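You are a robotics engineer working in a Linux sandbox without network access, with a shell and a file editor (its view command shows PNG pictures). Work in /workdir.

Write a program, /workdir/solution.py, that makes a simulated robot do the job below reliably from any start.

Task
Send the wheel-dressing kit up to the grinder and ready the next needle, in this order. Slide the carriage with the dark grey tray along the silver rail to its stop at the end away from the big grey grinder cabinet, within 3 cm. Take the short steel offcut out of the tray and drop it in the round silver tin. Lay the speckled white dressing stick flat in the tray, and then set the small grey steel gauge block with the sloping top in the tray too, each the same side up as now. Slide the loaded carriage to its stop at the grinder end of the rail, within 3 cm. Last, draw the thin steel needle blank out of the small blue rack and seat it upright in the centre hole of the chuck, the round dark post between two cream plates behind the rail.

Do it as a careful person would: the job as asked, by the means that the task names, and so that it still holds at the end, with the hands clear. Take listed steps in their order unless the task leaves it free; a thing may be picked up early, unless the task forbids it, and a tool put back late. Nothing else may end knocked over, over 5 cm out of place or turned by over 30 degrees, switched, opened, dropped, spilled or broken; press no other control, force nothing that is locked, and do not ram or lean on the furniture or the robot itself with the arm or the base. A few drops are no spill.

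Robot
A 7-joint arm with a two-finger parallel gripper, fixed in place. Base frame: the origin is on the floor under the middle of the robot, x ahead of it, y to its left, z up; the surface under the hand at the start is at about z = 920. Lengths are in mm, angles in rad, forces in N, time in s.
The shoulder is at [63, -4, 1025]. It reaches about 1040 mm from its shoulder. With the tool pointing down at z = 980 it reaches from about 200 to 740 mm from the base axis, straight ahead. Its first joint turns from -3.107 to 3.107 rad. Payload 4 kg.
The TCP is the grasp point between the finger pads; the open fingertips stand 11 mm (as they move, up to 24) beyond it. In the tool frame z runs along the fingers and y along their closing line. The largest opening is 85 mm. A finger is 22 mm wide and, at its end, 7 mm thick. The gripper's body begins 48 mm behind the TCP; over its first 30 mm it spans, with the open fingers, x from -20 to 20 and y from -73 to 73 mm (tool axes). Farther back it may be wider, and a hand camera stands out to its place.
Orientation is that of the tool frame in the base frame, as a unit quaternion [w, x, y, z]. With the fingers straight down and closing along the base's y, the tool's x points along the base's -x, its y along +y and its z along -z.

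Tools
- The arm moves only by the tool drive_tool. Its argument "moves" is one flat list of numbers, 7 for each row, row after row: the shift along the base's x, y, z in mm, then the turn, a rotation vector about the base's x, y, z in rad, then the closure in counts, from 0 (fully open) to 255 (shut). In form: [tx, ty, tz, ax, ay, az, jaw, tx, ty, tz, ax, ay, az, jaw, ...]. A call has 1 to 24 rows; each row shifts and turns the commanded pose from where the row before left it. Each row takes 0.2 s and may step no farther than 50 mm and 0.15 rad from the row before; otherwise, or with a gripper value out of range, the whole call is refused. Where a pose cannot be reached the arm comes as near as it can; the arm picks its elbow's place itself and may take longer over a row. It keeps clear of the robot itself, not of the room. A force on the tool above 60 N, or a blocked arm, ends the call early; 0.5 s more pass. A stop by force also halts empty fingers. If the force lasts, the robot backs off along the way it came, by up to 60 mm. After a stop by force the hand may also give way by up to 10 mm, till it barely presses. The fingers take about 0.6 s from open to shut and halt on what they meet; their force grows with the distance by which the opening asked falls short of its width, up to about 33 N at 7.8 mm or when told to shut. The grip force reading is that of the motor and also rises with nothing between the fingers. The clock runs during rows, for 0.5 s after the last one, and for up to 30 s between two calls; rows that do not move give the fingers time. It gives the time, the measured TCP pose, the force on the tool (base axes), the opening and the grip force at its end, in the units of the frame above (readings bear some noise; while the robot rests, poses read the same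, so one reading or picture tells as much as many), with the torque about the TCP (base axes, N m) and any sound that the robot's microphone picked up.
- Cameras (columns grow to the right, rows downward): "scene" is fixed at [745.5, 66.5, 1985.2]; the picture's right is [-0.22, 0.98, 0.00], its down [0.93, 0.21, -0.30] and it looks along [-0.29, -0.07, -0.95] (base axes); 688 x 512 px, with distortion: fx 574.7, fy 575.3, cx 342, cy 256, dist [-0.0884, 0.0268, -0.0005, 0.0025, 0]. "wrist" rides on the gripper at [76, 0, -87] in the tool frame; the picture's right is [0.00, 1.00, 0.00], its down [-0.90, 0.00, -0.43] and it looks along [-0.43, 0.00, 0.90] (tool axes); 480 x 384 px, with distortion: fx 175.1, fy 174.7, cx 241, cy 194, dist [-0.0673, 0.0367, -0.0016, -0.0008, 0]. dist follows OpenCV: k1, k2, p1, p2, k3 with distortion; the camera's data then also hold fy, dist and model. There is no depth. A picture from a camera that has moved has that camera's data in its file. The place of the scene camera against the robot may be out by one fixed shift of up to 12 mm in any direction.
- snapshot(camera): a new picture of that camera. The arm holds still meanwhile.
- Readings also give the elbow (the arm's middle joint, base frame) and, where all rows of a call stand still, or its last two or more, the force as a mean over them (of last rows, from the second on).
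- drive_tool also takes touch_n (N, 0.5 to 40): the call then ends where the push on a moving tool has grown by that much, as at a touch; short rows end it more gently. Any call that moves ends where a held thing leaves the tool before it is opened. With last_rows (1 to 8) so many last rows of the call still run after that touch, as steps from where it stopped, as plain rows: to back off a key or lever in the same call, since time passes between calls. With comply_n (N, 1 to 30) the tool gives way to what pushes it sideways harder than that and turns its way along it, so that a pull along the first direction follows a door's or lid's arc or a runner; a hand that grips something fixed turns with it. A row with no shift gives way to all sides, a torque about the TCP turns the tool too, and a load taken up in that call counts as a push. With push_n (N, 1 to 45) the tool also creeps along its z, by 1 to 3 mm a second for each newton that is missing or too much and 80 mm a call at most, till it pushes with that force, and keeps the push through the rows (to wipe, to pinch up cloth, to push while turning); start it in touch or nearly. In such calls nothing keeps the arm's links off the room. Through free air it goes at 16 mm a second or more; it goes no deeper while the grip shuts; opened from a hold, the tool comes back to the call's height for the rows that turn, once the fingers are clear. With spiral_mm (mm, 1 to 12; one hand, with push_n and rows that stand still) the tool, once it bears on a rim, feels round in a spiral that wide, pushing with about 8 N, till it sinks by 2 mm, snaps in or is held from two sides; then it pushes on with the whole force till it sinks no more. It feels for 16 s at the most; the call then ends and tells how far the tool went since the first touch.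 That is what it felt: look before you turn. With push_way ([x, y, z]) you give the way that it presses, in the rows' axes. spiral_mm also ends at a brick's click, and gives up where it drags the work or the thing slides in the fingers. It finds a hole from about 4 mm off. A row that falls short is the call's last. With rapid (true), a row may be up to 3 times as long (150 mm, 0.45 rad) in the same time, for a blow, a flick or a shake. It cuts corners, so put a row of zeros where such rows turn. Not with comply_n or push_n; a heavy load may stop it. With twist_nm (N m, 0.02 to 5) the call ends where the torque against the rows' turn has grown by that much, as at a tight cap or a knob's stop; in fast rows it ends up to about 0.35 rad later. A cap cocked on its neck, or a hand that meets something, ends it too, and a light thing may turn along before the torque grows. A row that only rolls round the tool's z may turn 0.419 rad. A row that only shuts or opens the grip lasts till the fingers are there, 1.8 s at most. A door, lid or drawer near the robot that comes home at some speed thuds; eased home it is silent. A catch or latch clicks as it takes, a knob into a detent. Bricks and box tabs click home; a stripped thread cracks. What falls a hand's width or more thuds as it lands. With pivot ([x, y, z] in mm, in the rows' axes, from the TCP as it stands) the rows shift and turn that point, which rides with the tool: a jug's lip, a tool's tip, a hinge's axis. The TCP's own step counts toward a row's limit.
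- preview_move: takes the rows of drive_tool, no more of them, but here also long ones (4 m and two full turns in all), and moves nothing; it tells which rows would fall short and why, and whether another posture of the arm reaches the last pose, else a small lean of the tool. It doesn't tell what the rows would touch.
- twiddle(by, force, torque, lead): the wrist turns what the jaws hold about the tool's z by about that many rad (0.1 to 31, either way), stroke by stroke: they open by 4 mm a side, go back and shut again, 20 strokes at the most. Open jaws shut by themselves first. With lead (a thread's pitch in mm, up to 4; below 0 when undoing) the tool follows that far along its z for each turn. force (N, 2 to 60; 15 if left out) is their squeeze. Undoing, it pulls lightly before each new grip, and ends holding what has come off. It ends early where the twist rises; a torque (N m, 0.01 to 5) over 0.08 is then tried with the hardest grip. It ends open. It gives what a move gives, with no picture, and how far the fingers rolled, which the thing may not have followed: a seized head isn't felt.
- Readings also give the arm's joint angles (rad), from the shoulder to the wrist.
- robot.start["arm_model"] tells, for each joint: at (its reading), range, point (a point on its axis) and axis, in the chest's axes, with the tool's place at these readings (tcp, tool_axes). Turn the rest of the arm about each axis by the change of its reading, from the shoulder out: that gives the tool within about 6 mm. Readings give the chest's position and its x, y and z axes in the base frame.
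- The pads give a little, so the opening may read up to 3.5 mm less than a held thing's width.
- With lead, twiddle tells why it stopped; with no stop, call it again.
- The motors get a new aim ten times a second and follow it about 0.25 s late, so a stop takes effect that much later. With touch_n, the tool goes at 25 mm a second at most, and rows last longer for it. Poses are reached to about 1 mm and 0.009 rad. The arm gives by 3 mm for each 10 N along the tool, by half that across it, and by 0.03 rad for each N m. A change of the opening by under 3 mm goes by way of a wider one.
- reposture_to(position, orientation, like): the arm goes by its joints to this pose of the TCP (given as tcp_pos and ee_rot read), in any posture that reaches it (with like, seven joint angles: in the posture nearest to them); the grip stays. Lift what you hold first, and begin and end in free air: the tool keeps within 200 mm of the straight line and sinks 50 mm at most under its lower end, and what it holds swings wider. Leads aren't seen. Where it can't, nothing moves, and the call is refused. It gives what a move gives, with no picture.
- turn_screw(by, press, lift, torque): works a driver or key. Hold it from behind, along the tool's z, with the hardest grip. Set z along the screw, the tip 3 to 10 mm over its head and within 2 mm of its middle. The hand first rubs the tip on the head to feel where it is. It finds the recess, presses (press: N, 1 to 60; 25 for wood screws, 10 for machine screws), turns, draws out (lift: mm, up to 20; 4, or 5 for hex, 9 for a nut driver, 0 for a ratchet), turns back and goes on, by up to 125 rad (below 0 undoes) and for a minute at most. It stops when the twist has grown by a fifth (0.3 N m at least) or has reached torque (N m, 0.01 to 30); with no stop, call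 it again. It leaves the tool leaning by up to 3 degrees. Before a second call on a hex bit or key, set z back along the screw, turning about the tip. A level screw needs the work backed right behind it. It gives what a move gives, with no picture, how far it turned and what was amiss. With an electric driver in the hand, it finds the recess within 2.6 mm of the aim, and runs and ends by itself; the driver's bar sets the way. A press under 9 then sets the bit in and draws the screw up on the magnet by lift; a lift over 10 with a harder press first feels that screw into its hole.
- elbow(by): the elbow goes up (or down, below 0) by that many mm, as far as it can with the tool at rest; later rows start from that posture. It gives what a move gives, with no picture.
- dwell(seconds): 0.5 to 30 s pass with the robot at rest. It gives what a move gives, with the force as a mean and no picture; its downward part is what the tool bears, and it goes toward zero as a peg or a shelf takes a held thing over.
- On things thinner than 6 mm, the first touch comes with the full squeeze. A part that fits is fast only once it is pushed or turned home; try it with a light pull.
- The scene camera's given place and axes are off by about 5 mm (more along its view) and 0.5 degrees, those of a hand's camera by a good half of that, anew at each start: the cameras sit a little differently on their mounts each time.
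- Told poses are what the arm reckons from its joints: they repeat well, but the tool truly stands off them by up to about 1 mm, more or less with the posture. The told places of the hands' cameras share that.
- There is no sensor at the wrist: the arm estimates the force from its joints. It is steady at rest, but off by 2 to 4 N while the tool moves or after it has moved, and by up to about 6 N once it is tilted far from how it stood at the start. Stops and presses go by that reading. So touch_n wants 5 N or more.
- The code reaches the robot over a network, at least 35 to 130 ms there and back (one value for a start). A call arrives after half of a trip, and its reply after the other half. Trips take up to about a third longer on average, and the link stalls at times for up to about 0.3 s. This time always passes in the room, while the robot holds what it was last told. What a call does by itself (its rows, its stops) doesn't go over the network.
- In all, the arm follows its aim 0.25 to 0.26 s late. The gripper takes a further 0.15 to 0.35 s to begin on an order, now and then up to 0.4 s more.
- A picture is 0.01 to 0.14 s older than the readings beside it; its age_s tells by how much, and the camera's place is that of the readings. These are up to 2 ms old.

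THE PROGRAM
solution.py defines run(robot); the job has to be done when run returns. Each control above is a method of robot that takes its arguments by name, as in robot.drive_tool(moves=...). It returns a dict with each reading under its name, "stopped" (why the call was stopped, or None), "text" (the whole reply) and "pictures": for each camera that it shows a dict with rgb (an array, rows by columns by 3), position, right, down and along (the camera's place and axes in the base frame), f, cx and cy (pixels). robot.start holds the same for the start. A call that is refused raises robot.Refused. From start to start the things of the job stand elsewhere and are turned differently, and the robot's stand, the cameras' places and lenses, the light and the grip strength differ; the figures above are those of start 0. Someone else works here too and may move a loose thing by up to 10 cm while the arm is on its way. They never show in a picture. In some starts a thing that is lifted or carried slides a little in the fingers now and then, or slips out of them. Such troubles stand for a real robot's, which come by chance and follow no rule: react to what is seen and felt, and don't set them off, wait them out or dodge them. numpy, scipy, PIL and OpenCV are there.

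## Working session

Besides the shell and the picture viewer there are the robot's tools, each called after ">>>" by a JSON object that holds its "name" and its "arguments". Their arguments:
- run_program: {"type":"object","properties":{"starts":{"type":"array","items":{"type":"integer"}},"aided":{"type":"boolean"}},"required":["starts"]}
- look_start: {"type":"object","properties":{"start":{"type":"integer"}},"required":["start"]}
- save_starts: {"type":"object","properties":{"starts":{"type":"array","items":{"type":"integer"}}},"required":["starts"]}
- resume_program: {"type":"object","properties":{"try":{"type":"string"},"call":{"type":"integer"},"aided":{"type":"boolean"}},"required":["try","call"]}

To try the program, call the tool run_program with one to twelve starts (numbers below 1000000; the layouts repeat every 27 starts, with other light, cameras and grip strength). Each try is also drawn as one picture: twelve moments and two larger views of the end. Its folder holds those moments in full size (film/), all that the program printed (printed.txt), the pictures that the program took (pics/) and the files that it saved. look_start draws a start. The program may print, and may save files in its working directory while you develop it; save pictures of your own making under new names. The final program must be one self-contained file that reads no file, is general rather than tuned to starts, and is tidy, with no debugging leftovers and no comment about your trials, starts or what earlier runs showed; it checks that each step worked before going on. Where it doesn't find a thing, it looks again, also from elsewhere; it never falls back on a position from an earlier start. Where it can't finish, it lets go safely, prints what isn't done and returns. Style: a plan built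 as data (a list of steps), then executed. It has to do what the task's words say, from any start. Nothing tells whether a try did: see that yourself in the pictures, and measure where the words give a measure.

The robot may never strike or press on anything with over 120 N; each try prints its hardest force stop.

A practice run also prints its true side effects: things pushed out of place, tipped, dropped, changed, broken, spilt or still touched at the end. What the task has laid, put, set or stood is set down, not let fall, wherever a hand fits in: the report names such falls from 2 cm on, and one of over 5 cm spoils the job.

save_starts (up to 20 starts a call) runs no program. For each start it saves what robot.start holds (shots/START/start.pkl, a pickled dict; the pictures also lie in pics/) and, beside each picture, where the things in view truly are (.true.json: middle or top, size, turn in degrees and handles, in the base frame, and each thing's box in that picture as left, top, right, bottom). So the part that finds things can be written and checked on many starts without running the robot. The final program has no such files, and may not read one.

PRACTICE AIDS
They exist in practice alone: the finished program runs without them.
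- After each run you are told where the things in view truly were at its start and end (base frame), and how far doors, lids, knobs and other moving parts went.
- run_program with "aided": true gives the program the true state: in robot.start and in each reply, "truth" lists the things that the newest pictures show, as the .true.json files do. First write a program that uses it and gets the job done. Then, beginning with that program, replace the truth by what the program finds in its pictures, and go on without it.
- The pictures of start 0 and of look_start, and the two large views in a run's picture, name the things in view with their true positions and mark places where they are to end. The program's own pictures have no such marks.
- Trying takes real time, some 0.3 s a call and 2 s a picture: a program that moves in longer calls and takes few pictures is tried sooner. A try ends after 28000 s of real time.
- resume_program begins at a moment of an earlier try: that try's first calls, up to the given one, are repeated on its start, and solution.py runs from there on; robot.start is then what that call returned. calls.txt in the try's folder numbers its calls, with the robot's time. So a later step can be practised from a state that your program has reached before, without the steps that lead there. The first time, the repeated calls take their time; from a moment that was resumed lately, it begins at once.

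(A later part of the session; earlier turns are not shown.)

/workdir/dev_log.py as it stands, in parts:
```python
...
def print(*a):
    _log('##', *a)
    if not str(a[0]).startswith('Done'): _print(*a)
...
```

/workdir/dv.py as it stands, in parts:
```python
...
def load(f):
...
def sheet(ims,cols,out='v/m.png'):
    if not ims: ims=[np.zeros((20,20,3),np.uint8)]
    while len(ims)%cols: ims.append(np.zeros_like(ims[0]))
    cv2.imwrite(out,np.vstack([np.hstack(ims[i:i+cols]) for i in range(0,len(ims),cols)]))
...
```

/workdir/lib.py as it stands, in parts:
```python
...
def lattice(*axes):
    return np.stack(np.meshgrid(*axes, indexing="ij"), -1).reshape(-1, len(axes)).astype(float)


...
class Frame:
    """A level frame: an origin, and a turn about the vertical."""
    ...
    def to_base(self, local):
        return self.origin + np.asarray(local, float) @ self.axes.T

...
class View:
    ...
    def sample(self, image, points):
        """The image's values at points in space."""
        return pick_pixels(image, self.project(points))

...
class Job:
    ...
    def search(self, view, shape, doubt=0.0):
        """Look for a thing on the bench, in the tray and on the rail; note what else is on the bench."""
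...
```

>>> {"name": "run_program", "arguments": {"starts": [32,33,39,40,41,42,61,62], "aided": true}}

```text
start 32: the program ran to its end; ended at 259 s after 172 calls; force stops 0; side effects: none; picture: runs/024_start32/film.png
truly, at the start (base frame, mm): shuttle carriage middle [583.0, -100.0, 978.0], slid to 250.0 (shut 0.0, open 600.0); steel offcut middle [580.0, -120.0, 986.0], turned 0.0 degrees; scrap tin middle [400.0, -89.0, 945.0], turned -77.0 degrees; white dressing stick middle [496.0, 375.0, 932.0], turned 99.0 degrees; shuttle tray top [581.0, -100.0, 984.0], turned -90.0 degrees; angle gauge block middle [363.0, 308.0, 932.0], turned -178.0 degrees; needle blank middle [406.0, 98.0, 986.0], turned -90.0 degrees; index chuck bore top [685.0, 167.0, 1000.0], turned -90.0 degrees; blue needle rack middle [440.0, 100.0, 942.0], turned 0.0 degrees; needle pallet middle [710.0, -21.0, 1176.0], turned -90.0 degrees; needle pallet middle [711.0, -22.0, 1196.0], turned -90.0 degrees; needle pallet middle [711.0, -23.0, 1155.0], turned -89.0 degrees; needle pallet middle [710.0, -22.0, 1135.0], turned -90.0 degrees; needle pallet middle [711.0, -21.0, 1114.0], turned -91.0 degrees; needle pallet middle [710.0, -23.0, 1094.0], turned -90.0 degrees; needle pallet middle [711.0, -22.0, 1073.0], turned -90.0 degrees
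truly, at the end (base frame, mm): shuttle carriage middle [583.0, -100.0, 978.0], slid to 250.0 (shut 0.0, open 600.0); steel offcut middle [580.0, -120.0, 986.0], turned 0.0 degrees; scrap tin middle [400.0, -89.0, 945.0], turned -77.0 degrees; white dressing stick middle [496.0, 375.0, 932.0], turned 99.0 degrees; shuttle tray top [581.0, -100.0, 984.0], turned -90.0 degrees; angle gauge block middle [363.0, 308.0, 932.0], turned -178.0 degrees; needle blank middle [684.0, 168.0, 1059.0], turned -108.0 degrees; index chuck bore top [685.0, 167.0, 1000.0], turned -90.0 degrees; blue needle rack middle [440.0, 100.0, 942.0], turned 0.0 degrees; index chuck middle [685.0, 167.0, 1006.0], turned to 0.0 degrees (shut 0.0, open 240.0); needle pallet middle [710.0, -21.0, 1176.0], turned -90.0 degrees; needle pallet middle [710.0, -22.0, 1135.0], turned -90.0 degrees; needle pallet middle [711.0, -23.0, 1155.0], turned -89.0 degrees; needle pallet middle [711.0, -22.0, 1196.0], turned -90.0 degrees; needle pallet middle [711.0, -21.0, 1114.0], turned -91.0 degrees; white index wheel middle [654.0, 368.0, 975.0], turned to 0.0 degrees (shut 0.0, open 240.0)
truly, parts that move: shuttle carriage slides from 0 (shut) to 600 (open) mm: 250 at the start, 250 to 250 on the way, 250 at the end; index chuck turns from 0 (shut) to 240 (open) degrees: 0 at the start, 0 to 0 on the way, 0 at the end; white index wheel turns from 0 (shut) to 240 (open) degrees: 0 at the start, 0 to 0 on the way, 0 at the end
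DROP at [ 529.8  165.  1080.5]
seat the needle in the chuck: the needle slipped out of the fingers
seat the needle in the chuck: the needle slipped out of the fingers

start 33: the program ran to its end; ended at 139 s after 78 calls; force stops 0; side effects: none; picture: runs/024_start33/film.png
truly, at the start (base frame, mm): shuttle carriage middle [583.0, -150.0, 978.0], slid to 250.0 (shut 0.0, open 600.0); steel offcut middle [580.0, -170.0, 986.0], turned 0.0 degrees; scrap tin middle [351.0, -3.0, 945.0], turned 104.0 degrees; white dressing stick middle [346.0, 313.0, 932.0], turned -160.0 degrees; shuttle tray top [581.0, -150.0, 984.0], turned -90.0 degrees; angle gauge block middle [469.0, 544.0, 932.0], turned 119.0 degrees; needle blank middle [366.0, 109.0, 986.0], turned -90.0 degrees; index chuck bore top [685.0, 117.0, 1000.0], turned -90.0 degrees; blue needle rack middle [400.0, 111.0, 942.0], turned 0.0 degrees; needle pallet middle [710.0, -71.0, 1176.0], turned -90.0 degrees; needle pallet middle [711.0, -72.0, 1196.0], turned -90.0 degrees; needle pallet middle [711.0, -73.0, 1155.0], turned -89.0 degrees; needle pallet middle [710.0, -72.0, 1135.0], turned -90.0 degrees; needle pallet middle [711.0, -71.0, 1114.0], turned -91.0 degrees; needle pallet middle [710.0, -73.0, 1094.0], turned -90.0 degrees; needle pallet middle [711.0, -72.0, 1073.0], turned -90.0 degrees
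truly, at the end (base frame, mm): shuttle carriage middle [583.0, -150.0, 978.0], slid to 250.0 (shut 0.0, open 600.0); steel offcut middle [580.0, -170.0, 986.0], turned 0.0 degrees; scrap tin middle [351.0, -3.0, 945.0], turned 104.0 degrees; white dressing stick middle [346.0, 313.0, 932.0], turned -160.0 degrees; shuttle tray top [581.0, -150.0, 984.0], turned -90.0 degrees; angle gauge block middle [469.0, 544.0, 932.0], turned 119.0 degrees; needle blank middle [685.0, 117.0, 1059.0], turned -99.0 degrees; index chuck bore top [685.0, 117.0, 1000.0], turned -90.0 degrees; blue needle rack middle [401.0, 111.0, 942.0], turned 0.0 degrees; index chuck middle [685.0, 117.0, 1006.0], turned to 0.0 degrees (shut 0.0, open 240.0); needle pallet middle [710.0, -71.0, 1176.0], turned -90.0 degrees; needle pallet middle [710.0, -72.0, 1135.0], turned -90.0 degrees; needle pallet middle [711.0, -73.0, 1155.0], turned -89.0 degrees; needle pallet middle [711.0, -72.0, 1196.0], turned -90.0 degrees; needle pallet middle [711.0, -71.0, 1114.0], turned -91.0 degrees; needle pallet middle [710.0, -73.0, 1094.0], turned -90.0 degrees
truly, parts that move: shuttle carriage slides from 0 (shut) to 600 (open) mm: 250 at the start, 250 to 250 on the way, 250 at the end; index chuck turns from 0 (shut) to 240 (open) degrees: 0 at the start, 0 to 0 on the way, 0 at the end; white index wheel turns from 0 (shut) to 240 (open) degrees: 0 at the start, 0 to 0 on the way, 0 at the end
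DROP at [ 434.   120.3 1080.6]
seat the needle in the chuck: the needle slipped out of the fingers

start 39: the program ran to its end; ended at 211 s after 129 calls; force stops 0; side effects: none; picture: runs/024_start39/film.png
truly, at the start (base frame, mm): shuttle carriage middle [583.0, -150.0, 978.0], slid to 250.0 (shut 0.0, open 600.0); steel offcut middle [580.0, -170.0, 986.0], turned 0.0 degrees; scrap tin middle [350.0, -66.0, 945.0], turned 155.0 degrees; white dressing stick middle [397.0, 456.0, 932.0], turned -11.0 degrees; shuttle tray top [581.0, -150.0, 984.0], turned -90.0 degrees; angle gauge block middle [355.0, 196.0, 932.0], turned 86.0 degrees; needle blank middle [366.0, 93.0, 986.0], turned -90.0 degrees; index chuck bore top [685.0, 117.0, 1000.0], turned -90.0 degrees; speed switch middle [165.0, -423.0, 1100.0], turned to 0.0 degrees (shut 0.0, open 90.0); mode switch middle [165.0, -423.0, 1000.0], turned to 0.0 degrees (shut 0.0, open 90.0); lamp switch middle [-37.0, -347.0, 1100.0], turned to 90.0 degrees (shut 0.0, open 90.0); needle pallet middle [710.0, -71.0, 1176.0], turned -91.0 degrees; needle pallet middle [711.0, -72.0, 1196.0], turned -90.0 degrees; sponge middle [672.0, -306.0, 936.0]; needle pallet middle [711.0, -73.0, 1155.0], turned -90.0 degrees; needle pallet middle [710.0, -72.0, 1135.0], turned -90.0 degrees
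truly, at the end (base frame, mm): shuttle carriage middle [583.0, -150.0, 978.0], slid to 250.0 (shut 0.0, open 600.0); steel offcut middle [580.0, -170.0, 986.0], turned 0.0 degrees; scrap tin middle [350.0, -66.0, 945.0], turned 155.0 degrees; white dressing stick middle [397.0, 456.0, 932.0], turned -11.0 degrees; shuttle tray top [581.0, -150.0, 984.0], turned -90.0 degrees; angle gauge block middle [355.0, 196.0, 932.0], turned 86.0 degrees; needle blank middle [685.0, 117.0, 1059.0], turned 117.0 degrees; index chuck bore top [685.0, 117.0, 1000.0], turned -90.0 degrees; blue needle rack middle [400.0, 95.0, 942.0], turned 0.0 degrees; index chuck middle [685.0, 117.0, 1006.0], turned to 0.0 degrees (shut 0.0, open 240.0); needle pallet middle [710.0, -71.0, 1176.0], turned -91.0 degrees; needle pallet middle [710.0, -72.0, 1135.0], turned -90.0 degrees; needle pallet middle [711.0, -73.0, 1155.0], turned -90.0 degrees; needle pallet middle [711.0, -72.0, 1196.0], turned -90.0 degrees; needle pallet middle [711.0, -71.0, 1114.0], turned -91.0 degrees; needle pallet middle [710.0, -73.0, 1094.0], turned -90.0 degrees
truly, parts that move: shuttle carriage slides from 0 (shut) to 600 (open) mm: 250 at the start, 250 to 250 on the way, 250 at the end; speed switch turns from 0 (shut) to 90 (open) degrees: 0 at the start, 0 to 0 on the way, 0 at the end; mode switch turns from 0 (shut) to 90 (open) degrees: 0 at the start, 0 to 0 on the way, 0 at the end; lamp switch turns from 0 (shut) to 90 (open) degrees: 90 at the start, 90 to 90 on the way, 90 at the end; index chuck turns from 0 (shut) to 240 (open) degrees: 0 at the start, 0 to 0 on the way, 0 at the end; white index wheel turns from 0 (shut) to 240 (open) degrees: 0 at the start, 0 to 0 on the way, 0 at the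 end
DROP at [ 524.2  128.2 1079.9]
seat the needle in the chuck: the needle slipped out of the fingers

start 40: the program ran to its end; ended at 268 s after 169 calls; force stops 0; side effects: none; picture: runs/024_start40/film.png
truly, at the start (base frame, mm): shuttle carriage middle [533.0, -150.0, 978.0], slid to 250.0 (shut 0.0, open 600.0); steel offcut middle [530.0, -170.0, 986.0], turned 0.0 degrees; scrap tin middle [364.0, -62.0, 945.0], turned -13.0 degrees; white dressing stick middle [302.0, 447.0, 932.0], turned 162.0 degrees; shuttle tray top [531.0, -150.0, 984.0], turned -90.0 degrees; angle gauge block middle [260.0, 328.0, 932.0], turned 168.0 degrees; needle blank middle [316.0, 75.0, 986.0], turned -90.0 degrees; index chuck bore top [635.0, 117.0, 1000.0], turned -90.0 degrees; needle pallet middle [660.0, -71.0, 1176.0], turned -91.0 degrees; needle pallet middle [661.0, -72.0, 1196.0], turned -90.0 degrees; needle pallet middle [661.0, -73.0, 1155.0], turned -90.0 degrees; blue needle rack middle [350.0, 77.0, 942.0], turned 0.0 degrees; needle pallet middle [660.0, -72.0, 1135.0], turned -90.0 degrees; needle pallet middle [661.0, -71.0, 1114.0], turned -91.0 degrees; needle pallet middle [660.0, -73.0, 1094.0], turned -90.0 degrees; needle pallet middle [661.0, -72.0, 1073.0], turned -90.0 degrees
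truly, at the end (base frame, mm): shuttle carriage middle [533.0, -150.0, 978.0], slid to 250.0 (shut 0.0, open 600.0); steel offcut middle [530.0, -170.0, 986.0], turned 0.0 degrees; scrap tin middle [364.0, -62.0, 945.0], turned -13.0 degrees; white dressing stick middle [302.0, 447.0, 932.0], turned 162.0 degrees; shuttle tray top [531.0, -150.0, 984.0], turned -90.0 degrees; angle gauge block middle [260.0, 328.0, 932.0], turned 168.0 degrees; needle blank middle [634.0, 118.0, 1059.0], turned 154.0 degrees; index chuck bore top [635.0, 117.0, 1000.0], turned -90.0 degrees; blue needle rack middle [351.0, 77.0, 942.0], turned 0.0 degrees; index chuck middle [635.0, 117.0, 1006.0], turned to 0.0 degrees (shut 0.0, open 240.0); needle pallet middle [660.0, -71.0, 1176.0], turned -91.0 degrees; needle pallet middle [660.0, -72.0, 1135.0], turned -90.0 degrees; needle pallet middle [661.0, -73.0, 1155.0], turned -90.0 degrees; needle pallet middle [661.0, -72.0, 1196.0], turned -90.0 degrees; needle pallet middle [661.0, -71.0, 1114.0], turned -91.0 degrees; needle pallet middle [660.0, -73.0, 1094.0], turned -90.0 degrees
truly, parts that move: shuttle carriage slides from 0 (shut) to 600 (open) mm: 250 at the start, 250 to 250 on the way, 250 at the end; index chuck turns from 0 (shut) to 240 (open) degrees: 0 at the start, 0 to 0 on the way, 0 at the end; white index wheel turns from 0 (shut) to 240 (open) degrees: 0 at the start, 0 to 0 on the way, 0 at the end
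DROP at [ 452.3  117.2 1080.7]
seat the needle in the chuck: the needle slipped out of the fingers
seat the needle in the chuck: the fingers did not close on the needle

start 41: the program ran to its end; ended at 222 s after 133 calls; force stops 0; side effects: none; picture: runs/024_start41/film.png
truly, at the start (base frame, mm): shuttle carriage middle [583.0, -100.0, 978.0], slid to 250.0 (shut 0.0, open 600.0); steel offcut middle [580.0, -120.0, 986.0], turned 0.0 degrees; scrap tin middle [414.0, -152.0, 945.0], turned 44.0 degrees; white dressing stick middle [454.0, 126.0, 932.0], turned -93.0 degrees; shuttle tray top [581.0, -100.0, 984.0], turned -90.0 degrees; angle gauge block middle [462.0, 439.0, 932.0], turned 47.0 degrees; needle blank middle [366.0, -3.0, 986.0], turned -90.0 degrees; index chuck bore top [685.0, 167.0, 1000.0], turned -90.0 degrees; blue needle rack middle [400.0, -1.0, 942.0], turned 0.0 degrees; index chuck middle [685.0, 167.0, 1006.0], turned to 0.0 degrees (shut 0.0, open 240.0)
truly, at the end (base frame, mm): shuttle carriage middle [583.0, -100.0, 978.0], slid to 250.0 (shut 0.0, open 600.0); steel offcut middle [580.0, -120.0, 986.0], turned 0.0 degrees; scrap tin middle [414.0, -152.0, 945.0], turned 44.0 degrees; white dressing stick middle [454.0, 126.0, 932.0], turned -93.0 degrees; shuttle tray top [581.0, -100.0, 984.0], turned -90.0 degrees; angle gauge block middle [462.0, 439.0, 932.0], turned 47.0 degrees; needle blank middle [684.0, 168.0, 1059.0], turned 107.0 degrees; index chuck bore top [685.0, 167.0, 1000.0], turned -90.0 degrees; blue needle rack middle [400.0, -1.0, 942.0], turned 0.0 degrees; index chuck middle [685.0, 167.0, 1006.0], turned to 0.0 degrees (shut 0.0, open 240.0); needle pallet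 middle [710.0, -21.0, 1176.0], turned -91.0 degrees; needle pallet middle [710.0, -22.0, 1135.0], turned -90.0 degrees; needle pallet middle [711.0, -23.0, 1155.0], turned -90.0 degrees; needle pallet middle [711.0, -22.0, 1196.0], turned -90.0 degrees; needle pallet middle [711.0, -21.0, 1114.0], turned -91.0 degrees; needle pallet middle [710.0, -23.0, 1094.0], turned -90.0 degrees
truly, parts that move: shuttle carriage slides from 0 (shut) to 600 (open) mm: 250 at the start, 250 to 250 on the way, 250 at the end; index chuck turns from 0 (shut) to 240 (open) degrees: 0 at the start, 0 to 0 on the way, 0 at the end; white index wheel turns from 0 (shut) to 240 (open) degrees: 0 at the start, 0 to 0 on the way, 0 at the end; speed switch turns from 0 (shut) to 90 (open) degrees: 0 at the start, 0 to 0 on the way, 0 at the end
DROP at [ 553.7  172.1 1080.7]
seat the needle in the chuck: the needle slipped out of the fingers

start 42: the program ran to its end; ended at 216 s after 123 calls; force stops 0; side effects: none; picture: runs/024_start42/film.png
truly, at the start (base frame, mm): shuttle carriage middle [583.0, -50.0, 978.0], slid to 250.0 (shut 0.0, open 600.0); steel offcut middle [580.0, -70.0, 986.0], turned 0.0 degrees; scrap tin middle [451.0, -202.0, 945.0], turned 79.0 degrees; white dressing stick middle [421.0, 480.0, 932.0], turned -158.0 degrees; shuttle tray top [581.0, -50.0, 984.0], turned -90.0 degrees; angle gauge block middle [411.0, 313.0, 932.0], turned -130.0 degrees; needle blank middle [366.0, 103.0, 986.0], turned -90.0 degrees; index chuck bore top [685.0, 217.0, 1000.0], turned -90.0 degrees; blue needle rack middle [400.0, 105.0, 942.0], turned 0.0 degrees
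truly, at the end (base frame, mm): shuttle carriage middle [583.0, -50.0, 978.0], slid to 250.0 (shut 0.0, open 600.0); steel offcut middle [580.0, -70.0, 986.0], turned 0.0 degrees; scrap tin middle [451.0, -202.0, 945.0], turned 79.0 degrees; white dressing stick middle [421.0, 480.0, 932.0], turned -158.0 degrees; shuttle tray top [581.0, -50.0, 984.0], turned -90.0 degrees; angle gauge block middle [411.0, 313.0, 932.0], turned -130.0 degrees; needle blank middle [687.0, 218.0, 1059.0], turned 95.0 degrees; index chuck bore top [685.0, 217.0, 1000.0], turned -90.0 degrees; blue needle rack middle [400.0, 104.0, 942.0], turned 1.0 degrees; index chuck middle [685.0, 217.0, 1006.0], turned to 0.0 degrees (shut 0.0, open 240.0); needle pallet middle [710.0, 29.0, 1176.0], turned -91.0 degrees; needle pallet middle [710.0, 28.0, 1135.0], turned -90.0 degrees; needle pallet middle [711.0, 27.0, 1155.0], turned -90.0 degrees; needle pallet middle [711.0, 28.0, 1196.0], turned -90.0 degrees; needle pallet middle [711.0, 29.0, 1114.0], turned -91.0 degrees; needle pallet middle [710.0, 27.0, 1094.0], turned -90.0 degrees
truly, parts that move: shuttle carriage slides from 0 (shut) to 600 (open) mm: 250 at the start, 250 to 250 on the way, 250 at the end; index chuck turns from 0 (shut) to 240 (open) degrees: 0 at the start, 0 to 0 on the way, 0 at the end; white index wheel turns from 0 (shut) to 240 (open) degrees: 0 at the start, 0 to 0 on the way, 0 at the end
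DROP at [ 488.7  182.9 1080.1]
seat the needle in the chuck: the needle slipped out of the fingers

start 61: the program ran to its end; ended at 216 s after 128 calls; force stops 0; side effects: none; picture: runs/024_start61/film.png
truly, at the start (base frame, mm): shuttle carriage middle [533.0, -100.0, 978.0], slid to 250.0 (shut 0.0, open 600.0); steel offcut middle [530.0, -120.0, 986.0], turned 0.0 degrees; scrap tin middle [395.0, 33.0, 945.0], turned -84.0 degrees; white dressing stick middle [379.0, 335.0, 932.0], turned 39.0 degrees; shuttle tray top [531.0, -100.0, 984.0], turned -90.0 degrees; angle gauge block middle [283.0, 193.0, 932.0], turned 167.0 degrees; needle blank middle [316.0, 124.0, 986.0], turned -90.0 degrees; index chuck bore top [635.0, 167.0, 1000.0], turned -90.0 degrees; blue needle rack middle [350.0, 126.0, 942.0], turned 0.0 degrees; needle pallet middle [661.0, -22.0, 1196.0], turned -90.0 degrees; needle pallet middle [660.0, -21.0, 1176.0], turned -91.0 degrees; needle pallet middle [661.0, -23.0, 1155.0], turned -90.0 degrees; needle pallet middle [660.0, -22.0, 1135.0], turned -90.0 degrees; needle pallet middle [661.0, -21.0, 1114.0], turned -91.0 degrees; index chuck middle [635.0, 167.0, 1006.0], turned to 0.0 degrees (shut 0.0, open 240.0); needle pallet middle [660.0, -23.0, 1094.0], turned -90.0 degrees
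truly, at the end (base frame, mm): shuttle carriage middle [533.0, -100.0, 978.0], slid to 250.0 (shut 0.0, open 600.0); steel offcut middle [530.0, -120.0, 986.0], turned 0.0 degrees; scrap tin middle [395.0, 33.0, 945.0], turned -84.0 degrees; white dressing stick middle [379.0, 335.0, 932.0], turned 39.0 degrees; shuttle tray top [531.0, -100.0, 984.0], turned -90.0 degrees; angle gauge block middle [283.0, 193.0, 932.0], turned 167.0 degrees; needle blank middle [634.0, 168.0, 1059.0], turned -93.0 degrees; index chuck bore top [635.0, 167.0, 1000.0], turned -90.0 degrees; blue needle rack middle [350.0, 126.0, 942.0], turned 0.0 degrees; index chuck middle [635.0, 167.0, 1006.0], turned to 0.0 degrees (shut 0.0, open 240.0); needle pallet middle [660.0, -21.0, 1176.0], turned -91.0 degrees; needle pallet middle [660.0, -22.0, 1135.0], turned -90.0 degrees; needle pallet middle [661.0, -23.0, 1155.0], turned -90.0 degrees; needle pallet middle [661.0, -22.0, 1196.0], turned -90.0 degrees; needle pallet middle [661.0, -21.0, 1114.0], turned -91.0 degrees; white index wheel middle [604.0, 368.0, 975.0], turned to 0.0 degrees (shut 0.0, open 240.0)
truly, parts that move: shuttle carriage slides from 0 (shut) to 600 (open) mm: 250 at the start, 250 to 250 on the way, 250 at the end; index chuck turns from 0 (shut) to 240 (open) degrees: 0 at the start, 0 to 0 on the way, 0 at the end; white index wheel turns from 0 (shut) to 240 (open) degrees: 0 at the start, 0 to 0 on the way, 0 at the end
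DROP at [ 428.3  160.1 1078.4]
seat the needle in the chuck: the needle slipped out of the fingers
ELBOW 96 [168.9, -234.0, 1356.9]
ELBOW 97 [177.1, -250.2, 1343.0]
ELBOW 98 [179.0, -253.1, 1339.9]
ELBOW 99 [179.0, -253.1, 1339.9]
ELBOW 100 [179.1, -253.0, 1338.7]
ELBOW 101 [166.8, -235.1, 1357.0]

start 62: the program ran to its end; ended at 134 s after 79 calls; force stops 0; side effects: none; picture: runs/024_start62/film.png
truly, at the start (base frame, mm): shuttle carriage middle [583.0, -50.0, 978.0], slid to 250.0 (shut 0.0, open 600.0); steel offcut middle [580.0, -70.0, 986.0], turned 0.0 degrees; scrap tin middle [313.0, 128.0, 945.0], turned -175.0 degrees; white dressing stick middle [403.0, 329.0, 932.0], turned 146.0 degrees; shuttle tray top [581.0, -50.0, 984.0], turned -90.0 degrees; angle gauge block middle [442.0, 491.0, 932.0], turned 11.0 degrees; needle blank middle [410.0, 148.0, 986.0], turned -90.0 degrees; index chuck bore top [685.0, 217.0, 1000.0], turned -90.0 degrees; blue needle rack middle [444.0, 150.0, 942.0], turned 0.0 degrees
truly, at the end (base frame, mm): shuttle carriage middle [583.0, -50.0, 978.0], slid to 250.0 (shut 0.0, open 600.0); steel offcut middle [580.0, -70.0, 986.0], turned 0.0 degrees; scrap tin middle [313.0, 128.0, 945.0], turned -175.0 degrees; white dressing stick middle [403.0, 329.0, 932.0], turned 146.0 degrees; shuttle tray top [581.0, -50.0, 984.0], turned -90.0 degrees; angle gauge block middle [442.0, 491.0, 932.0], turned 11.0 degrees; needle blank middle [686.0, 217.0, 1059.0], turned -100.0 degrees; index chuck bore top [685.0, 217.0, 1000.0], turned -90.0 degrees; blue needle rack middle [446.0, 150.0, 942.0], turned 0.0 degrees; index chuck middle [685.0, 217.0, 1006.0], turned to 0.0 degrees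 (shut 0.0, open 240.0); needle pallet middle [710.0, 29.0, 1176.0], turned -90.0 degrees; needle pallet middle [710.0, 28.0, 1135.0], turned -90.0 degrees; needle pallet middle [711.0, 27.0, 1155.0], turned -89.0 degrees; needle pallet middle [711.0, 28.0, 1196.0], turned -90.0 degrees; needle pallet middle [711.0, 29.0, 1114.0], turned -91.0 degrees; needle pallet middle [710.0, 27.0, 1094.0], turned -90.0 degrees
truly, parts that move: shuttle carriage slides from 0 (shut) to 600 (open) mm: 250 at the start, 250 to 250 on the way, 250 at the end; index chuck turns from 0 (shut) to 240 (open) degrees: 0 at the start, 0 to 0 on the way, 0 at the end; white index wheel turns from 0 (shut) to 240 (open) degrees: 0 at the start, 0 to 0 on the way, 0 at the end
DROP at [ 457.2  175.5 1079.2]
seat the needle in the chuck: the needle slipped out of the fingers
```

```bash
cd /workdir && python3 - <<'E'
import glob,pickle
for d in sorted(glob.glob('runs/024*')):
    t=pickle.load(open(sorted(glob.glob(d+'/v*.pkl'))[-1],'rb'))['T']; print(d,t['needle blank'])
for d in sorted(glob.glob('runs/02[01]*')):
    t=pickle.load(open(sorted(glob.glob(d+'/v*.pkl'))[-1],'rb'))['T']; print(d,[(t[n]['centre'],t[n]['tilt'],t[n].get('size')) for n in ('angle gauge block','white dressing stick')])
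E
```

```text
runs/024_start32 {'name': 'needle blank', 'centre': [684.0, 168.0, 1059.0], 'size': [3.0, 3.0, 120.0], 'yaw': -108.0, 'tilt': 3, 'foot_top_z': [999.0, 1119.0]}
runs/024_start33 {'name': 'needle blank', 'centre': [685.0, 117.0, 1059.0], 'size': [3.0, 3.0, 120.0], 'yaw': -99.0, 'tilt': 1, 'foot_top_z': [999.0, 1119.0]}
runs/024_start39 {'name': 'needle blank', 'centre': [685.0, 117.0, 1059.0], 'size': [3.0, 3.0, 120.0], 'yaw': 117.0, 'tilt': 180, 'foot_top_z': [999.0, 1119.0]}
runs/024_start40 {'name': 'needle blank', 'centre': [634.0, 118.0, 1059.0], 'size': [3.0, 3.0, 120.0], 'yaw': 154.0, 'tilt': 1, 'foot_top_z': [999.0, 1119.0]}
runs/024_start41 {'name': 'needle blank', 'centre': [684.0, 168.0, 1059.0], 'size': [3.0, 3.0, 120.0], 'yaw': 107.0, 'tilt': 2, 'foot_top_z': [999.0, 1119.0]}
runs/024_start42 {'name': 'needle blank', 'centre': [687.0, 218.0, 1059.0], 'size': [3.0, 3.0, 120.0], 'yaw': 95.0, 'tilt': 177, 'foot_top_z': [999.0, 1119.0]}
runs/024_start61 {'name': 'needle blank', 'centre': [634.0, 168.0, 1059.0], 'size': [3.0, 3.0, 120.0], 'yaw': -93.0, 'tilt': 2, 'foot_top_z': [999.0, 1119.0]}
runs/024_start62 {'name': 'needle blank', 'centre': [686.0, 217.0, 1059.0], 'size': [3.0, 3.0, 120.0], 'yaw': -100.0, 'tilt': 1, 'foot_top_z': [999.0, 1119.0]}
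runs/020_start43 [([591.0, 172.0, 996.0], 0, [30.0, 60.0, 24.0]), ([561.0, 273.0, 996.0], 0, [150.0, 25.0, 25.0])]
runs/020_start44 [([488.0, 389.0, 950.0], 90, [30.0, 60.0, 24.0]), ([561.0, 274.0, 996.0], 0, [150.0, 25.0, 25.0])]
runs/020_start45 [([467.0, 328.0, 932.0], 0, [30.0, 60.0, 24.0]), ([374.0, 405.0, 932.0], 0, [150.0, 25.0, 25.0])]
runs/020_start46 [([591.0, 222.0, 996.0], 0, [30.0, 60.0, 24.0]), ([560.0, 324.0, 996.0], 0, [150.0, 25.0, 25.0])]
runs/020_start47 [([461.0, 261.0, 935.0], 90, [30.0, 60.0, 24.0]), ([560.0, 317.0, 996.0], 0, [150.0, 25.0, 25.0])]
runs/020_start48 [([650.0, 135.0, 996.0], 0, [30.0, 60.0, 24.0]), ([610.0, 224.0, 996.0], 0, [150.0, 25.0, 25.0])]
runs/021_start43 [([591.0, 171.0, 996.0], 0, [30.0, 60.0, 24.0]), ([562.0, 274.0, 996.0], 0, [150.0, 25.0, 25.0])]
runs/021_start44 [([594.0, 166.0, 996.0], 0, [30.0, 60.0, 24.0]), ([562.0, 273.0, 996.0], 0, [150.0, 25.0, 25.0])]
runs/021_start45 [([591.0, 173.0, 991.0], 171, [30.0, 60.0, 24.0]), ([561.0, 274.0, 996.0], 0, [150.0, 25.0, 25.0])]
runs/021_start48 [([639.0, 123.0, 996.0], 0, [30.0, 60.0, 24.0]), ([611.0, 224.0, 996.0], 0, [150.0, 25.0, 25.0])]
runs/021_start49 [([474.0, 181.0, 932.0], 0, [30.0, 60.0, 24.0]), ([561.0, 273.0, 996.0], 0, [150.0, 25.0, 25.0])]
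runs/021_start50 [([639.0, 173.0, 996.0], 0, [30.0, 60.0, 24.0]), ([614.0, 273.0, 996.0], 0, [150.0, 25.0, 25.0])]
runs/021_start51 [([600.0, 115.0, 996.0], 0, [30.0, 60.0, 24.0]), ([561.0, 224.0, 996.0], 0, [150.0, 25.0, 25.0])]
runs/021_start52 [([643.0, 174.0, 996.0], 0, [30.0, 60.0, 24.0]), ([614.0, 274.0, 996.0], 0, [150.0, 25.0, 25.0])]
```

```bash
cd /workdir && grep -n "fit_needle\|close_on_needle\|slipped\|left the tool" runs/024*/log.txt | cut -c1-330; grep -h -B1 "close_on_needle" runs/024_start39/log.txt | cut -c1-100
```

```text
runs/024_start32/log.txt:48:    close_on_needle None tip [34.19 -0.28 68.74] 
runs/024_start32/log.txt:54:## seat the needle in the chuck: the needle slipped out of the fingers
runs/024_start32/log.txt:92:    fit_needle Rod(middle=array([510.38, 118.93, 964.48]), way=array([ 1.  ,  0.  , -0.04]), score=np.float32(0.8466769)) {'name': 'needle blank', 'centre': [510.0, 119.0, 966.0], 'size': [3.0, 3.0, 120.0], 'yaw': -89.0, 'tilt': 92, 'foot_top_z': [962.0, 970.0]}
runs/024_start32/log.txt:99:    close_on_needle None tip [48.62 -0.45 35.58] 
runs/024_start32/log.txt:119:    fit_needle Rod(middle=array([426.83, 242.75, 921.34]), way=array([-0.02, -1.  ,  0.03]), score=np.float32(0.9230418)) {'name': 'needle blank', 'centre': [427.0, 242.0, 922.0], 'size': [3.0, 3.0, 120.0], 'yaw': -1.0, 'tilt': 90, 'foot_top_z': [920.0, 923.0]}
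runs/024_start32/log.txt:128:    close_on_needle None tip [53.71 -0.66 78.84] 
runs/024_start32/log.txt:129:98 drive 6 [ 0.  0. 45.] 255  t 151.8 p [426.4, 210.2, 988.5] F [-1.9, 0.8, 0.1] w 0.0 q3 -0.504 e [ 187  -57 1421] stopped in row 6: the held thing left the tool; the commande
runs/024_start32/log.txt:130:## seat the needle in the chuck: the needle slipped out of the fingers
runs/024_start32/log.txt:171:    fit_needle Rod(middle=array([426.01, 241.42, 922.7 ]), way=array([ 0.02,  1.  , -0.02]), score=np.float32(0.91474074)) {'name': 'needle blank', 'centre': [427.0, 241.0, 922.0], 'size': [3.0, 3.0, 120.0], 'yaw': -1.0, 'tilt': 90, 'foot_top_z': [920.0, 923.0]}
runs/024_start32/log.txt:180:    close_on_needle None tip [53.26 -0.5  79.25] 
runs/024_start33/log.txt:47:    close_on_needle None tip [34.5  -0.25 68.34] 
runs/024_start33/log.txt:53:## seat the needle in the chuck: the needle slipped out of the fingers
runs/024_start33/log.txt:82:    close_on_needle None tip [32.21  0.08 69.17] 
runs/024_start39/log.txt:46:    close_on_needle None tip [32.79 -0.57 68.65] 
runs/024_start39/log.txt:52:## seat the needle in the chuck: the needle slipped out of the fingers
runs/024_start39/log.txt:91:    fit_needle Rod(middle=array([573.45,  85.89, 963.01]), way=array([ 0.91, -0.42, -0.04]), score=np.float32(0.62995744)) {'name': 'needle blank', 'centre': [574.0, 85.0, 964.0], 'size': [3.0, 3.0, 120.0], 'yaw': -114.0, 'tilt': 90, 'foot_top_z': [961.0, 966.0]}
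runs/024_start39/log.txt:98:    close_on_needle None tip [90.46  0.19 55.02] 
runs/024_start39/log.txt:118:    fit_needle Rod(middle=array([424.05, 317.78, 923.26]), way=array([0.01, 1.  , 0.01]), score=np.float32(0.91974044)) {'name': 'needle blank', 'centre': [426.0, 317.0, 922.0], 'size': [3.0, 3.0, 120.0], 'yaw': 0.0, 'tilt': 90, 'foot_top_z': [919.0, 924.0]}
runs/024_start39/log.txt:129:    close_on_needle None tip [44.63 -1.03 87.92] 
runs/024_start40/log.txt:49:    close_on_needle None tip [35.48 -0.54 67.26] 
runs/024_start40/log.txt:55:## seat the needle in the chuck: the needle slipped out of the fingers
runs/024_start40/log.txt:92:    fit_needle Rod(middle=array([452.6 ,  42.49, 923.72]), way=array([ 0.29, -0.96,  0.  ]), score=np.float32(0.9267809)) {'name': 'needle blank', 'centre': [454.0, 43.0, 922.0], 'size': [3.0, 3.0, 120.0], 'yaw': 17.0, 'tilt': 90, 'foot_top_z': [919.0, 924.0]}
runs/024_start40/log.txt:144:    fit_needle Rod(middle=array([456.92,  44.09, 919.15]), way=array([ 0.29, -0.95, -0.08]), score=np.float32(0.8992131)) {'name': 'needle blank', 'centre': [458.0, 44.0, 922.0], 'size': [3.0, 3.0, 120.0], 'yaw': 17.0, 'tilt': 90, 'foot_top_z': [920.0, 923.0]}
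runs/024_start40/log.txt:153:    close_on_needle None tip [17.3  -0.71 35.48] 
runs/024_start40/log.txt:172:    fit_needle Rod(middle=array([375.77, 239.04, 922.58]), way=array([ 0.01,  1.  , -0.03]), score=np.float32(0.9107419)) {'name': 'needle blank', 'centre': [376.0, 240.0, 922.0], 'size': [3.0, 3.0, 120.0], 'yaw': 0.0, 'tilt': 90, 'foot_top_z': [920.0, 923.0]}
runs/024_start40/log.txt:182:    close_on_needle None tip [45.17 -0.47 87.61] 
runs/024_start41/log.txt:48:    close_on_needle None tip [34.71 -0.48 68.02] 
runs/024_start41/log.txt:54:## seat the needle in the chuck: the needle slipped out of the fingers
runs/024_start41/log.txt:91:    fit_needle Rod(middle=array([489.92,  55.82, 920.93]), way=array([ 0.22, -0.98,  0.02]), score=np.float32(0.9291751)) {'name': 'needle blank', 'centre': [491.0, 56.0, 922.0], 'size': [3.0, 3.0, 120.0], 'yaw': 13.0, 'tilt': 90, 'foot_top_z': [919.0, 924.0]}
runs/024_start41/log.txt:100:    close_on_needle None tip [30.79 -0.32 41.02] 
runs/024_start41/log.txt:119:    fit_needle Rod(middle=array([424.54, 317.01, 919.15]), way=array([ 0.01, -1.  , -0.09]), score=np.float32(0.94924545)) {'name': 'needle blank', 'centre': [425.0, 317.0, 922.0], 'size': [3.0, 3.0, 120.0], 'yaw': 1.0, 'tilt': 90, 'foot_top_z': [919.0, 924.0]}
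runs/024_start41/log.txt:131:    close_on_needle None tip [45.28 -1.09 87.86] 
runs/024_start42/log.txt:47:    close_on_needle None tip [34.21 -0.08 67.95] 
runs/024_start42/log.txt:53:## seat the needle in the chuck: the needle slipped out of the fingers
runs/024_start42/log.txt:91:    fit_needle Rod(middle=array([492.67, 132.6 , 932.05]), way=array([0.98, 0.02, 0.19]), score=np.float32(0.9062842)) {'name': 'needle blank', 'centre': [493.0, 131.0, 932.0], 'size': [3.0, 3.0, 120.0], 'yaw': -91.0, 'tilt': 80, 'foot_top_z': [920.0, 944.0]}
runs/024_start42/log.txt:99:    close_on_needle None tip [49.41 -1.09 38.39] 
runs/024_start42/log.txt:120:    fit_needle Rod(middle=array([422.97, -32.51, 923.43]), way=array([0.02, 1.  , 0.03]), score=np.float32(0.8666243)) {'name': 'needle blank', 'centre': [423.0, -32.0, 922.0], 'size': [3.0, 3.0, 120.0], 'yaw': 180.0, 'tilt': 90, 'foot_top_z': [920.0, 923.0]}
runs/024_start42/log.txt:129:    close_on_needle None tip [53.85 -0.2  79.45] 
runs/024_start61/log.txt:44:    close_on_needle None tip [31.76 -0.52 68.38] 
runs/024_start61/log.txt:50:## seat the needle in the chuck: the needle slipped out of the fingers
runs/024_start61/log.txt:91:    fit_needle Rod(middle=array([459.18, 126.61, 941.62]), way=array([ 0.87, -0.3 ,  0.38]), score=np.float32(0.8384836)) {'name': 'needle blank', 'centre': [461.0, 126.0, 944.0], 'size': [3.0, 3.0, 120.0], 'yaw': -104.0, 'tilt': 68, 'foot_top_z': [920.0, 968.0]}
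runs/024_start61/log.txt:99:    close_on_needle None tip [47.76 -0.12 36.19] 
runs/024_start61/log.txt:120:    fit_needle Rod(middle=array([ 373.81, -131.87,  921.57]), way=array([-0.01, -1.  ,  0.  ]), score=np.float32(0.8940371)) {'name': 'needle blank', 'centre': [375.0, -132.0, 922.0], 'size': [3.0, 3.0, 120.0], 'yaw': 180.0, 'tilt': 90, 'foot_top_z': [920.0, 923.0]}
runs/024_start61/log.txt:137:    close_on_needle None tip [44.46 -0.57 88.59] 
runs/024_start62/log.txt:48:    close_on_needle None tip [33.5  -0.29 67.74] 
runs/024_start62/log.txt:54:## seat the needle in the chuck: the needle slipped out of the fingers
runs/024_start62/log.txt:83:    close_on_needle None tip [33.17 -0.14 68.24] 
27 drive 4 [0. 0. 0.] 255  t 63.6 p [363.6, 94.8, 1002.2] F [0.5, 1.1, 0.2] w 3.3 q3 -0.471 e [ -12 
    close_on_needle None tip [32.79 -0.57 68.65] 
--
68 drive 4 [0. 0. 0.] 255  t 118.5 p [533.2, 104.5, 978.7] F [0.8, 1.3, 0.0] w 3.3 q3 -0.178 e [ 189
    close_on_needle None tip [90.46  0.19 55.02] 
--
95 drive 4 [0. 0. 0.] 255  t 161.2 p [424.3, 281.8, 944.1] F [-1.6, 1.5, 1.3] w 3.3 q3 -0.599 e [ 26
    close_on_needle None tip [44.63 -1.03 87.92] 
```

```bash
cd /workdir && cat > t17.py <<'E'
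from dv import *
import glob
ims=[]
for r in ('32','39','41','42'):
    best=None
    for f in sorted(glob.glob('runs/024_start%s/v*.pkl'%r)):
        d=pickle.load(open(f,'rb')); t=d['T']['needle blank']
        if t['tilt']==90 and t['centre'][2]<925 and d['cam']=='wrist' and not d['held']:
            k=np.linalg.norm(np.array(d['pic']['position'])-t['centre'])
            if best is None or k<best[0]: best=k,f,t
    d=load(best[1]); v=d['view']; t=best[2]; a=np.radians(t['yaw']+90)
    P=Frame(t['centre'],a).to_base(lattice(np.arange(-75,75,0.125),np.arange(-8,8,0.125),[0])).reshape(1200,128,3)
    ims.append(np.uint8(np.dstack([v.sample(v.rgb[...,c],P).T for c in (2,1,0)])))
sheet(ims,1)
E
python3 t17.py
```

```text
(no output)
```

View /workdir/v/m.png

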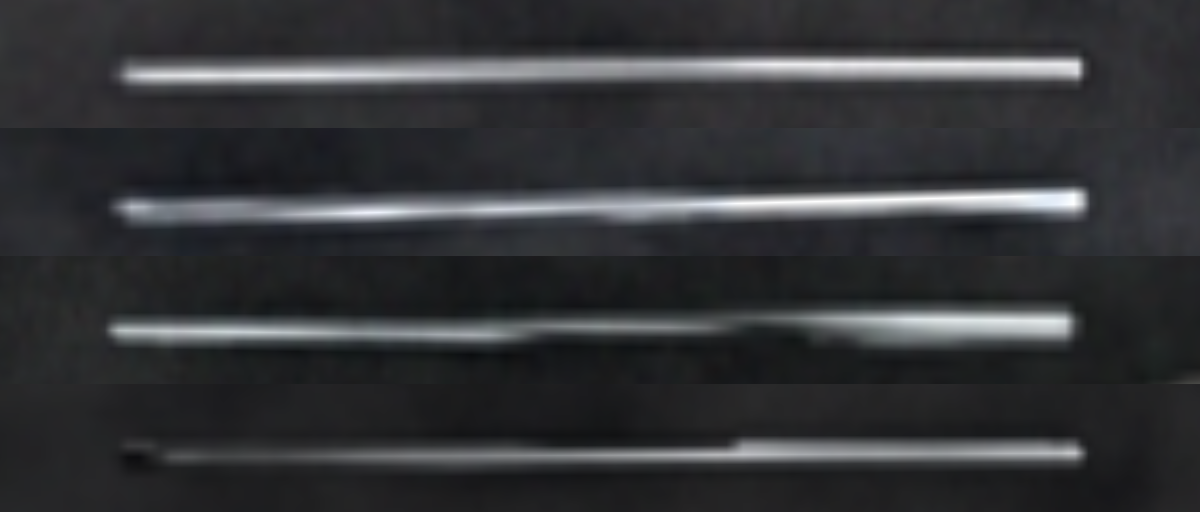

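```bash
cd /workdir && cat > t18.py <<'E'
import glob,re,numpy as np
for f in sorted(glob.glob('runs/0*_start*/log.txt')):
    L=open(f).read().splitlines(); p=None; took=None; lost=None
    for l in L:
        m=re.search(r' p \[(.*?)\]',l)
        if m: p=np.array(eval(m[1]))
        if 'close_on_needle' in l and took is None: took=p
        if 'needle slipped' in l and lost is None: lost=p
        if 'fit_needle' in l and lost is not None and took is not None and '{' in l:
            t=eval(l[l.index('{'):]); a=np.radians(t['yaw']+90); z=np.array([np.cos(a),np.sin(a)])
            tr=(lost-took)[:2]; c=np.array(t['centre'][:2])-took[:2]
            print(f.split('/')[1],'travel',tr.round(),round(z@tr/np.linalg.norm(tr),2),'from rack',c.round(),round(z@c/np.linalg.norm(c),2),t['tilt'],t['centre'][2]); break
E
python3 t18.py
```

```text
017_start30 travel [174. 121.] 0.69 from rack [132.  21.] 0.31 90 922.0
017_start31 travel [51. 46.] -0.74 from rack [ 25. -48.] -0.46 90 922.0
017_start32 travel [133.  83.] 0.72 from rack [118.  48.] 0.83 64 947.0
017_start34 travel [175.  54.] 0.82 from rack [227.  40.] 0.88 90 964.0
017_start37 travel [84.  3.] 1.0 from rack [113.  17.] 1.0 110 958.0
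018_start31 travel [50. 43.] 0.88 from rack [70. 12.] 1.0 90 967.0
018_start32 travel [131.  76.] 0.73 from rack [158.  21.] 0.94 90 964.0
018_start33 travel [37. -2.] 0.98 from rack [61.  8.] 1.0 90 967.0
018_start34 travel [173.  46.] 0.09 from rack [133.  -8.] 0.4 90 922.0
018_start36 travel [174.  34.] 0.87 from rack [134.  -2.] 0.95 80 932.0
018_start38 travel [32. 16.] 0.75 from rack [ 67. -17.] 1.0 90 967.0
019_start32 travel [91. 54.] 0.76 from rack [107.  23.] 0.93 67 945.0
019_start39 travel [104.  18.] -0.25 from rack [139. -30.] -0.59 82 930.0
019_start40 travel [129.  38.] -0.08 from rack [132. -15.] -0.46 90 922.0
019_start41 travel [137. 146.] 0.31 from rack [131.  52.] -0.12 90 922.0
019_start42 travel [92. 65.] 0.57 from rack [123.  17.] 0.88 81 931.0
024_start32 travel [91. 55.] 0.87 from rack [105.  20.] 0.99 92 966.0
024_start39 travel [127.  24.] 0.82 from rack [210. -10.] 0.93 90 964.0
024_start40 travel [105.  31.] -0.01 from rack [140. -33.] -0.5 90 922.0
024_start41 travel [155. 163.] 0.55 from rack [125.  58.] 0.2 90 922.0
024_start42 travel [92. 67.] 0.8 from rack [128.  28.] 0.97 80 932.0
024_start61 travel [81. 19.] 0.89 from rack [147.  -1.] 0.97 68 944.0
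```

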